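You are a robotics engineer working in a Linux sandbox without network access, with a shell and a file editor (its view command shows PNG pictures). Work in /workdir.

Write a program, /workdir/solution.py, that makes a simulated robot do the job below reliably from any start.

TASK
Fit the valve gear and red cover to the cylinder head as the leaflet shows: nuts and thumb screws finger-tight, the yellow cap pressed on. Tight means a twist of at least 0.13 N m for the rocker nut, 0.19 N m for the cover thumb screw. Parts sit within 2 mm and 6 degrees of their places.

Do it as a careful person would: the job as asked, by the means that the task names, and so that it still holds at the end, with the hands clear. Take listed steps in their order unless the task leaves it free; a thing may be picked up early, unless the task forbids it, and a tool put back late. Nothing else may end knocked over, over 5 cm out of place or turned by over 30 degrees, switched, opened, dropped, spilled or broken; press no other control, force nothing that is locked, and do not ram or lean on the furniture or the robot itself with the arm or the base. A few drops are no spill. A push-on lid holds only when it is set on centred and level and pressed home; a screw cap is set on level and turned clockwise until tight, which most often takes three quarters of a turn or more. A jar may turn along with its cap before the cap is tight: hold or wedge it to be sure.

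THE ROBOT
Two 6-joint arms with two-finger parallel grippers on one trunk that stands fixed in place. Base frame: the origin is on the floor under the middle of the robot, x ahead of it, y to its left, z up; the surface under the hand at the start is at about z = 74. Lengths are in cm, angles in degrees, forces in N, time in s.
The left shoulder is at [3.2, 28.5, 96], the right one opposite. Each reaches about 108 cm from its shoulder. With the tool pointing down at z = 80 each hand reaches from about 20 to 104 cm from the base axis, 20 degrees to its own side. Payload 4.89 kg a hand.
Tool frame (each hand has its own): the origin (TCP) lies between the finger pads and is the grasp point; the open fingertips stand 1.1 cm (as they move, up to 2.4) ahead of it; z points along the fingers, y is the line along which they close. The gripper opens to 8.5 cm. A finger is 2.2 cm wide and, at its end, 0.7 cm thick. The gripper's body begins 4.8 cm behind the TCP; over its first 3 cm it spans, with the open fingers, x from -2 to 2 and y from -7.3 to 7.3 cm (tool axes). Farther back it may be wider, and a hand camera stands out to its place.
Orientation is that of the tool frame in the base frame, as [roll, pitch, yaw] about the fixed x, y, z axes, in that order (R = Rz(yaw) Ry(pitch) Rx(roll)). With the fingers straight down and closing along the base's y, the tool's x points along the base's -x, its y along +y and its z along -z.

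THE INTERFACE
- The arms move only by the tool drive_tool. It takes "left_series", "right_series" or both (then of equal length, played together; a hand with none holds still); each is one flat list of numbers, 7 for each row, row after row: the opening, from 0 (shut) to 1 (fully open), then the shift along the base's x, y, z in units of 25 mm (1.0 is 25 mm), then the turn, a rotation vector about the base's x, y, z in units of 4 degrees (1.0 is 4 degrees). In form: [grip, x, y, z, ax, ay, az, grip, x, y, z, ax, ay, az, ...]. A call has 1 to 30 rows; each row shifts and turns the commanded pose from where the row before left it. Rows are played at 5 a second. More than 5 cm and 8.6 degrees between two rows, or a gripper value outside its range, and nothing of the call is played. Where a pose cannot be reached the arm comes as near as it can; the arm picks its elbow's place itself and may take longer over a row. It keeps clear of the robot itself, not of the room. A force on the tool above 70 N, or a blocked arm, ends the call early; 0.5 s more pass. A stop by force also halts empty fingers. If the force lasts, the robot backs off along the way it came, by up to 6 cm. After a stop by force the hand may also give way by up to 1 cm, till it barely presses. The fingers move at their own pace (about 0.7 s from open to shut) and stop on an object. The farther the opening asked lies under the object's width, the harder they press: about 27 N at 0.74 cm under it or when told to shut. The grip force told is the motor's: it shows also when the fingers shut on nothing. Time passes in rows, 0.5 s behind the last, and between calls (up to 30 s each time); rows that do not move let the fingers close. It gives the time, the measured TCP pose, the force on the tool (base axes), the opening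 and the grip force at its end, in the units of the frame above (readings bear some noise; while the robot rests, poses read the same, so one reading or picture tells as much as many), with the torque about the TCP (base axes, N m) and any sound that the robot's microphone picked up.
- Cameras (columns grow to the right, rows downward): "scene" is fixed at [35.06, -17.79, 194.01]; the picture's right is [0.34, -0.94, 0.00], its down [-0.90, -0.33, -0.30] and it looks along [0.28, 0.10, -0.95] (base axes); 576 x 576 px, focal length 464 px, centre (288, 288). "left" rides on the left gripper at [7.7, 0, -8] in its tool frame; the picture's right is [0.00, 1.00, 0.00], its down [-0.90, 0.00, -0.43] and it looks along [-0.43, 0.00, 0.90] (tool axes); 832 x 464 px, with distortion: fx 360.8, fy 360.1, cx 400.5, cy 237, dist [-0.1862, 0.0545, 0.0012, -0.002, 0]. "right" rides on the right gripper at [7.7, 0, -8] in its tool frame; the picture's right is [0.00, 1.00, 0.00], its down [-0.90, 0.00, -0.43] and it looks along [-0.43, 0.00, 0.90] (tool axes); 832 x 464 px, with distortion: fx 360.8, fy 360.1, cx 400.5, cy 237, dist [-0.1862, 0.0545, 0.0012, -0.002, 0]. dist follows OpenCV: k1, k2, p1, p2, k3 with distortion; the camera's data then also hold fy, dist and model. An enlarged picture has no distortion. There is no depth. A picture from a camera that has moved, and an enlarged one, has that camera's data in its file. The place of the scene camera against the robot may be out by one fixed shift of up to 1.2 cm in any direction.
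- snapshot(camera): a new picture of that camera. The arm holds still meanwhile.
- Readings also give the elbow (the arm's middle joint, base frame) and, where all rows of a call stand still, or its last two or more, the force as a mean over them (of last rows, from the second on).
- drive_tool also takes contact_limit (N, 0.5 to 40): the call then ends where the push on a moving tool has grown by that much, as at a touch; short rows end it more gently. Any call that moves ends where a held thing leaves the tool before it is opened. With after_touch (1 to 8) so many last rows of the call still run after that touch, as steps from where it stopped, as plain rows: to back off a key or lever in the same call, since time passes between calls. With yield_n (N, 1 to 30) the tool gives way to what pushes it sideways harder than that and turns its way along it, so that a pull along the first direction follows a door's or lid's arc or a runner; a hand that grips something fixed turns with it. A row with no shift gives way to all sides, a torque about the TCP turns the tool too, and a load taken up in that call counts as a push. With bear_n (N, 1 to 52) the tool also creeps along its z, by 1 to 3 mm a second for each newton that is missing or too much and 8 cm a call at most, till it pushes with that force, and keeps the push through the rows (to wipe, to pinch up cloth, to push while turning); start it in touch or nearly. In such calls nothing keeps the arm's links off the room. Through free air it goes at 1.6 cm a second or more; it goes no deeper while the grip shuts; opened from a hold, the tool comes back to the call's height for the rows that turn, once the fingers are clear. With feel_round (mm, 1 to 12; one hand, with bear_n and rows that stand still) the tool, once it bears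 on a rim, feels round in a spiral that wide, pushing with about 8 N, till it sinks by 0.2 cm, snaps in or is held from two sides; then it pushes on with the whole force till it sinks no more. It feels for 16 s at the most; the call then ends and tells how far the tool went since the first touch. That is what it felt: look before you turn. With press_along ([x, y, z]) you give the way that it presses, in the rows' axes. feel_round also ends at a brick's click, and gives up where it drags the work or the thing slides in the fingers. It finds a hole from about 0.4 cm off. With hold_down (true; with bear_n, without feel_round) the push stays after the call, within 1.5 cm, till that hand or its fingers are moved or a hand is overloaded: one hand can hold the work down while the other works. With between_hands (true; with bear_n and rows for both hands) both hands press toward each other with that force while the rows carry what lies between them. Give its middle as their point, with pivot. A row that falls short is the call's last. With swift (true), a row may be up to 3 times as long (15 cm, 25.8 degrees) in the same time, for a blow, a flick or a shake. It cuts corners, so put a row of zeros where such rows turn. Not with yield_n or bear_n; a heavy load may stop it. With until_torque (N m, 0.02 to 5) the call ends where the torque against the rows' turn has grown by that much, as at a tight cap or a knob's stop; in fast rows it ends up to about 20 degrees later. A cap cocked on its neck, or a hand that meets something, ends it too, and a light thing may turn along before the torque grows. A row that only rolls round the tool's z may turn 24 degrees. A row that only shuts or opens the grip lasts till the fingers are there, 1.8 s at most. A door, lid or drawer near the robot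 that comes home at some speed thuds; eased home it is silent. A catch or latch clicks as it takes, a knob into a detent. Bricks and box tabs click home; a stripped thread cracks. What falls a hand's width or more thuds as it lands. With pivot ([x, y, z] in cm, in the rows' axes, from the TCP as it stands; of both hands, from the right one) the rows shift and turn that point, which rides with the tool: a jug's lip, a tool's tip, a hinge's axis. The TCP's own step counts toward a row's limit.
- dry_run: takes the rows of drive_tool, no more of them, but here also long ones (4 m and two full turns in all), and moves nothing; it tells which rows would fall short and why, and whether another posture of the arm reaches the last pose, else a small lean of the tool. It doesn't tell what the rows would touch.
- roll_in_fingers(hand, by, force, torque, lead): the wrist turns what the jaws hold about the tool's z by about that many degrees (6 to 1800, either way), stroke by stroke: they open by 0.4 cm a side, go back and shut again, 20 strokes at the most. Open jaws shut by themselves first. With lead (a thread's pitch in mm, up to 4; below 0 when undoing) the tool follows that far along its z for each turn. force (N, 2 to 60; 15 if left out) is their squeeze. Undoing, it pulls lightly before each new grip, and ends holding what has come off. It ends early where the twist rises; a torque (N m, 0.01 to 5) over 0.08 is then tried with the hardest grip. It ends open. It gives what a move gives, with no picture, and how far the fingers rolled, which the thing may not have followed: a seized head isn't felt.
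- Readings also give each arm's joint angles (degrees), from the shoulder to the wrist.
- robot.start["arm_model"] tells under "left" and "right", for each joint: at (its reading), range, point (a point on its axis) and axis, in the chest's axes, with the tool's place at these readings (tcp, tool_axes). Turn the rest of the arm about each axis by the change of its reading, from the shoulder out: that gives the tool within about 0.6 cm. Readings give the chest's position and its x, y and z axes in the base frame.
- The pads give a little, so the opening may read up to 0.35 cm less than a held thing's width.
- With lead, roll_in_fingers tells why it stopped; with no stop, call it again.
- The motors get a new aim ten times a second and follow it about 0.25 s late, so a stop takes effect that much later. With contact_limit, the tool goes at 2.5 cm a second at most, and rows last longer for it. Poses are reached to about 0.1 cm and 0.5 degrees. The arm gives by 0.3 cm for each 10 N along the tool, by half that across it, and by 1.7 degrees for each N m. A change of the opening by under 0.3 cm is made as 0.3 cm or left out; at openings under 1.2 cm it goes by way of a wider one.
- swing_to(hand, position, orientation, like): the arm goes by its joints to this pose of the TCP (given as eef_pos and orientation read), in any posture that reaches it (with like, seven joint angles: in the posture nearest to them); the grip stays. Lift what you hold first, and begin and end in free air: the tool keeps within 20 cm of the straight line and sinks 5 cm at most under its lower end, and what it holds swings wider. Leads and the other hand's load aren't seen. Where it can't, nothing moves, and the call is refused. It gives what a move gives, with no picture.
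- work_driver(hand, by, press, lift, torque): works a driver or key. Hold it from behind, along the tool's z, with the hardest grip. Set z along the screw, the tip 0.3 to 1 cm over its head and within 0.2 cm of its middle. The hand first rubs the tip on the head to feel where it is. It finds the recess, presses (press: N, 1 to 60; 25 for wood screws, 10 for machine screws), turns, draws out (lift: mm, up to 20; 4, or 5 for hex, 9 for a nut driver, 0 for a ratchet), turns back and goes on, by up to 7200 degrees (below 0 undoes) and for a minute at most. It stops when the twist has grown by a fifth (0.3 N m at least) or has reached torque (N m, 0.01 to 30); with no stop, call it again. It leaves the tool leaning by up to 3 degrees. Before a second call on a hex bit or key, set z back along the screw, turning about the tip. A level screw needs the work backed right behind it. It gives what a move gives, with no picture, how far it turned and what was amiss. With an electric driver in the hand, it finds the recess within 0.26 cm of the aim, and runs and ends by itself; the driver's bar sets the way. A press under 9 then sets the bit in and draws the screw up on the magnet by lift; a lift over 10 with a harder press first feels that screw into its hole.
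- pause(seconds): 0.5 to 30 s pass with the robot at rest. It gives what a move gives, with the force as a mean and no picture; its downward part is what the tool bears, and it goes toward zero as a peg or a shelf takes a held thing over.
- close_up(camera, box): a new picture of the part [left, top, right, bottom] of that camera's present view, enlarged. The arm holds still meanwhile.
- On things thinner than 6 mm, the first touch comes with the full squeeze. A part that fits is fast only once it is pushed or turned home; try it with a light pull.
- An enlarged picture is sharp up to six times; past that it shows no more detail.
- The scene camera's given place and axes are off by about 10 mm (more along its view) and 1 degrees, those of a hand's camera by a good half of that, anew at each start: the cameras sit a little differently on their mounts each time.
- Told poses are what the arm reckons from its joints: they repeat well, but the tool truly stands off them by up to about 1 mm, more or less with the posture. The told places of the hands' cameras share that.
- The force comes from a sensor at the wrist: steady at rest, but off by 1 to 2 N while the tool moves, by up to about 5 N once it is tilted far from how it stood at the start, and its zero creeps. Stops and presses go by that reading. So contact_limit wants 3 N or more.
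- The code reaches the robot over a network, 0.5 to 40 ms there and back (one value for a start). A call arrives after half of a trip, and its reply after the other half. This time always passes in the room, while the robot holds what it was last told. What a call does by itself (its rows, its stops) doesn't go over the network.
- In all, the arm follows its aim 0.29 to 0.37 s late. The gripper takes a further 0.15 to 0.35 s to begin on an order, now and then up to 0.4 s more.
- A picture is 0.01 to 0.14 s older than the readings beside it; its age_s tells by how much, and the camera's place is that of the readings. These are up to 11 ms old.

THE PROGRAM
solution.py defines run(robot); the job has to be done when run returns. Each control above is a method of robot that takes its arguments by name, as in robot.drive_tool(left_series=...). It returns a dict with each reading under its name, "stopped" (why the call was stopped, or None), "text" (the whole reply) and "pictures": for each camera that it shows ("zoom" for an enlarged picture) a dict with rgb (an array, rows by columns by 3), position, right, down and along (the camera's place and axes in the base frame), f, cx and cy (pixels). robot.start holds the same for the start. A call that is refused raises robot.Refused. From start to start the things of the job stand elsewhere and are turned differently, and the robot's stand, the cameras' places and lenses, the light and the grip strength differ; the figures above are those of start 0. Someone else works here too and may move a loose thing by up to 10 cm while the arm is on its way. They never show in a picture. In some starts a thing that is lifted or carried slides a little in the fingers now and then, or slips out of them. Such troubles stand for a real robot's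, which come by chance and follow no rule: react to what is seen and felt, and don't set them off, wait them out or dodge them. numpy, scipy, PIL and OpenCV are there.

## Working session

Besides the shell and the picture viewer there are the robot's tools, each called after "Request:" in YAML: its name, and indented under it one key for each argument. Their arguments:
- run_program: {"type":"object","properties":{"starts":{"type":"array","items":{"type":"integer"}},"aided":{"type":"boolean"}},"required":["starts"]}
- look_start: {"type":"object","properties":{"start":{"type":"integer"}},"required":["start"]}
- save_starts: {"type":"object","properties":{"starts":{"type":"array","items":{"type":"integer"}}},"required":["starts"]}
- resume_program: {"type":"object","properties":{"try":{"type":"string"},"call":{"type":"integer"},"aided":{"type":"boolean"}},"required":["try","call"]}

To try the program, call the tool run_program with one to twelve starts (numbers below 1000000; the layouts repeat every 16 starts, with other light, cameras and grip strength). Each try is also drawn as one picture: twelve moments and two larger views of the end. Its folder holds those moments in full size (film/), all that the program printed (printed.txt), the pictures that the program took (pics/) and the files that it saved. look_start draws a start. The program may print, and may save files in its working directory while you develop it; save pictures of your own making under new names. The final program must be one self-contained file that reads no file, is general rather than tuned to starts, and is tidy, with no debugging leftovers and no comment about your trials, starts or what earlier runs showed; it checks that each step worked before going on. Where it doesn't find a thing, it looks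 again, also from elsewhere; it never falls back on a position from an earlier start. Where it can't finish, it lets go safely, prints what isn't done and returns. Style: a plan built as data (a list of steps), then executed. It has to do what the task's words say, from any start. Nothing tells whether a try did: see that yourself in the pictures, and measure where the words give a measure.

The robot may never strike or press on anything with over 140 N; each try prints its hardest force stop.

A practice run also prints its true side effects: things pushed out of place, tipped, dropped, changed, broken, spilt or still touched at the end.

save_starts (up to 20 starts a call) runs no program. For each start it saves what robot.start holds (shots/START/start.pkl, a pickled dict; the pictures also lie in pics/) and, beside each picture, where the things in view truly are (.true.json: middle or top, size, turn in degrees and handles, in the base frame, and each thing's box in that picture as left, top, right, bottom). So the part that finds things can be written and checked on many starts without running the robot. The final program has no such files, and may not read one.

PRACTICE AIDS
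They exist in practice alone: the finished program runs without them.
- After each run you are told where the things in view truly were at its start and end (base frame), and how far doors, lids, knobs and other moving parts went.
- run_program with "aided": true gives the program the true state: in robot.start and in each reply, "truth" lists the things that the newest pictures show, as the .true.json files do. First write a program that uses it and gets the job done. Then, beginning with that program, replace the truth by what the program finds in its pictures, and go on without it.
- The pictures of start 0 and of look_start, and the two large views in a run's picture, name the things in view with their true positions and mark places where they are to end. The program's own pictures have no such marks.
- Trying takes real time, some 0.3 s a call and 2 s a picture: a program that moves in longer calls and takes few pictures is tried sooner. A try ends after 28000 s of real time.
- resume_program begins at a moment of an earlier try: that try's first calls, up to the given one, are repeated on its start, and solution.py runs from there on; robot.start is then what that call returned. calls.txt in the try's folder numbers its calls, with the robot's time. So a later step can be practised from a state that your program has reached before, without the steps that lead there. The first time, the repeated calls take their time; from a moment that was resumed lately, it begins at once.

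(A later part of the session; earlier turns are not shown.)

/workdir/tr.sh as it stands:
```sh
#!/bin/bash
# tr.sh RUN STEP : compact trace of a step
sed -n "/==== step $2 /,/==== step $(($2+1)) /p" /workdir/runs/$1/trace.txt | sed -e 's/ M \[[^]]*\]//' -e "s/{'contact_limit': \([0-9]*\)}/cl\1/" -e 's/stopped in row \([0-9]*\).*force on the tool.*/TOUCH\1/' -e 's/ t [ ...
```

View /workdir/view/a.png

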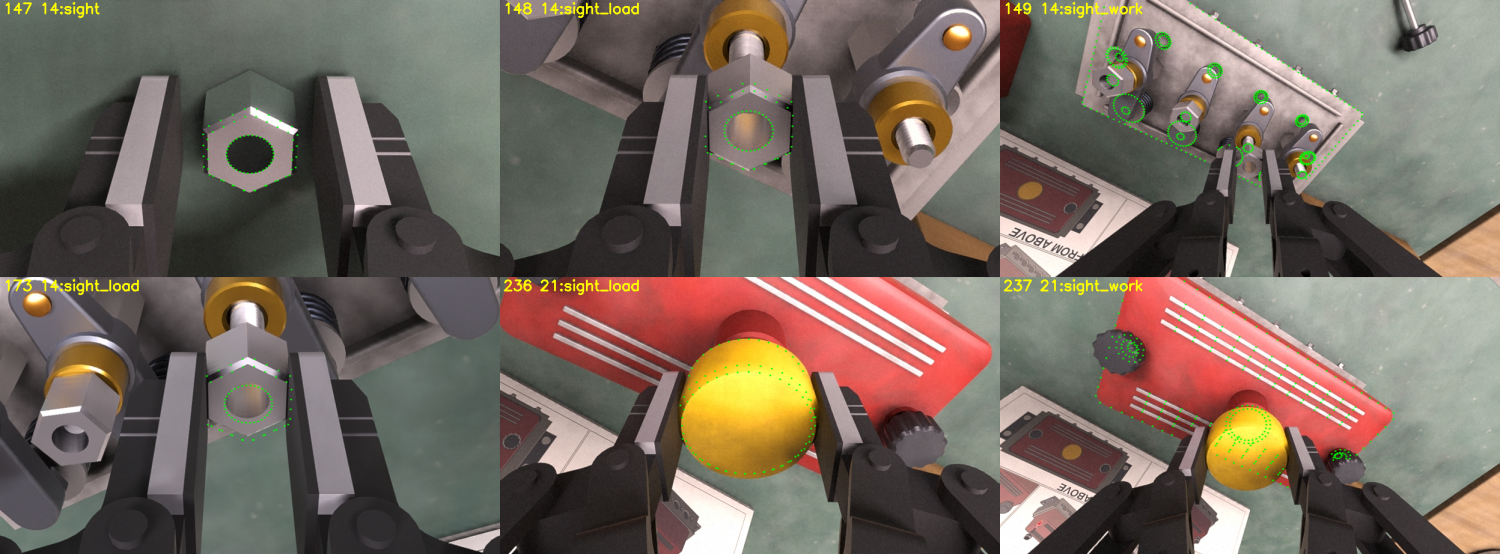

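```bash
cd /workdir; grep -ah "feel_round" runs/02[0-3]*/trace.txt | sed -e "s/drive . 5 .*'feel_round': 3}//" -e 's/ M \[[^]]*\]//' -e 's/ t [0-9.]*$//' | cut -c1-330 | awk '!s[substr($0,90,70)]++' | head -8; echo; ./tr.sh 023_start52 14 | grep -av "view\|fit" | sed -n '22,40p' | sed -e "s/{'bear_n.*3}/FEEL/" | cut -c1-110; ./tr.sh 023_start52 21 | grep -a "heard" | sed -e "s/{'bear_n.*}/BEAR/" | cut -c1-140
```

```text
174  -> [60.91, -17.85, 90.39] [-179.3, 42.5, -163.9] F [-8.0, -2.4, 4.7] w 2.62  the right tool went since the first touch: [0.0, -0.01, 0.0]
185  -> [60.96, -17.87, 90.42] [-180.0, 41.8, -163.6] F [2.5, 2.8, 4.1] w 2.62  the right tool went since the first touch: [0.01, -0.02, 0.0]
193  -> [60.95, -17.84, 90.43] [179.9, 41.8, -165.1] F [0.5, 0.7, 2.4] w 2.62 stopped in row 5 (right hand): it sank and bears again, or i the right tool went since the first touch: [-0.01, 0.0, -0.01]
233  -> [61.15, 2.07, 90.4] [-178.6, 39.7, 151.6] F [2.6, 0.7, -1.6] w 2.62 stopped in row 5 (left hand): it sank and bears again, or is the left tool went since the first touch: [-0.01, 0.01, -0.01]
242  -> [61.25, 2.04, 90.61] [-179.8, 37.2, 147.3] F [1.5, 1.4, 0.9] w 2.62  the left tool went since the first touch: [0.0, 0.06, -0.02] stops so far: 1, the hardest at 70 N
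226  -> [66.03, -17.92, 90.52] [179.3, 42.7, -164.4] F [-0.3, 0.0, 0.3] w 2.64 stopped in row 5 (right hand): it sank and bears again, or i the right tool went since the first touch: [-0.01, -0.01, -0.01]
262  -> [66.12, 1.0, 90.47] [-179.6, 44.3, -146.9] F [-9.3, -9.8, 5.6] w 2.6  the right tool went since the first touch: [0.0, -0.03, -0.04]
270  -> [67.08, 2.02, 91.15] [179.4, -0.1, -150.2] F [-0.2, 0.2, 2.2] w 4.55 stopped in row 5 (right hand): it sank and bears again, or i the right tool went since the first touch: [-0.14, 0.02, -0.78]

540 r 6 [0. 0. 0.9] -> [61.7,9.42,89.75] [179.7,0.3,-149.8] F [0.2,-0.2,-1.1] w 1.67 
541 r 12 [ 0. 0. -2.3] cl5 -> [61.68,9.42,88.87] [179.7,0.3,-149.8] F [1.2,-0.6,0.9] w 1.67 TOUCH8
542 r 4 [0. 0. 1.] -> [61.7,9.43,89.88] [179.7,0.3,-149.8] F [0.8,0.9,0.0] w 1.67 
543 r 3 [0.4 0.2 0. ] -> [62.06,9.6,89.87] [-179.8,0.2,-149.8] F [0.2,0.3,0.2] w 1.67 
 load [ 0.54 -0.02 1.86] shift [ 0.06 -0.01 0.04] turn [-0. 0. 0.]
546 r 3 [0. 0.1 0. ] -> [62.06,9.72,89.87] [-179.8,0.2,-149.8] F [0.9,-0.5,-0.7] w 1.67 
547 r 13 [ 0. 0. -2.4] cl5 -> [62.09,9.73,89.03] [-179.8,0.2,-149.8] F [0.7,-0.1,0.5] w 1.67 TOUCH8
548 r 5 [0. 0. 0.] FEEL -> [61.74,9.47,88.77] [-179.9,0.0,-149.8] F [0.5,-1.7,0.8] w 1.67 stopped in row 5 (ri
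549 r 6 [0. 0. 0.9] -> [61.77,9.47,89.63] [180.0,0.1,-149.8] F [0.3,0.0,-0.8] w 1.67 
550 r 12 [ 0. 0. -2.2] cl5 -> [61.76,9.46,88.81] [180.0,0.0,-149.8] F [0.7,-0.7,0.7] w 1.67 TOUCH7
551 r 5 [0. 0. 1.1] -> [61.75,9.48,89.92] [180.0,0.1,-149.8] F [0.4,1.0,-0.9] w 1.67 
552 r 3 [0.4 0.2 0. ] -> [62.18,9.74,89.92] [180.0,0.1,-149.8] F [-0.5,-0.4,-1.8] w 1.67 
553 r 3 [-0.1 -0.1 0. ] -> [62.1,9.63,89.92] [180.0,0.1,-149.8] F [-0.1,0.1,-0.7] w 1.67 
 load [ 0.55 -0.02 1.87] shift [0.01 0. 0.01] turn [-0. 0. -0.]
556 r 3 [0. 0.1 0. ] -> [62.05,9.69,89.89] [-179.8,0.5,-149.8] F [0.5,-0.3,0.3] w 1.67 
557 r 3 [0.1 0. 0. ] -> [62.15,9.72,89.88] [-179.8,0.5,-149.8] F [0.3,-0.3,-0.3] w 1.67 
558 r 13 [ 0. 0. -2.4] cl5 -> [62.13,9.7,88.96] [-179.8,0.6,-149.8] F [1.3,0.3,0.9] w 1.67 TOUCH9
559 r 5 [0. 0. 0.] FEEL -> [61.84,9.52,88.77] [179.8,0.8,-149.8] F [1.8,1.0,1.1] w 1.67 stopped in row 5 (righ
560 r 6 [0. 0. 0.9] -> [61.85,9.49,89.71] [179.7,0.7,-149.8] F [1.0,-0.1,-0.6] w 1.67 
910 r 6 [0. 0. 0.9] -> [62.14,7.14,91.48] [-179.8,-0.2,-150.3] F [-0.1,-0.2,0.9] w 4.59 heard: pop
1010 r 15 [0. 0. 0.] BEAR -> [62.08,6.94,92.74] [179.7,0.2,-150.0] F [-4.4,-3.3,30.7] w 0.0 heard: snap
```

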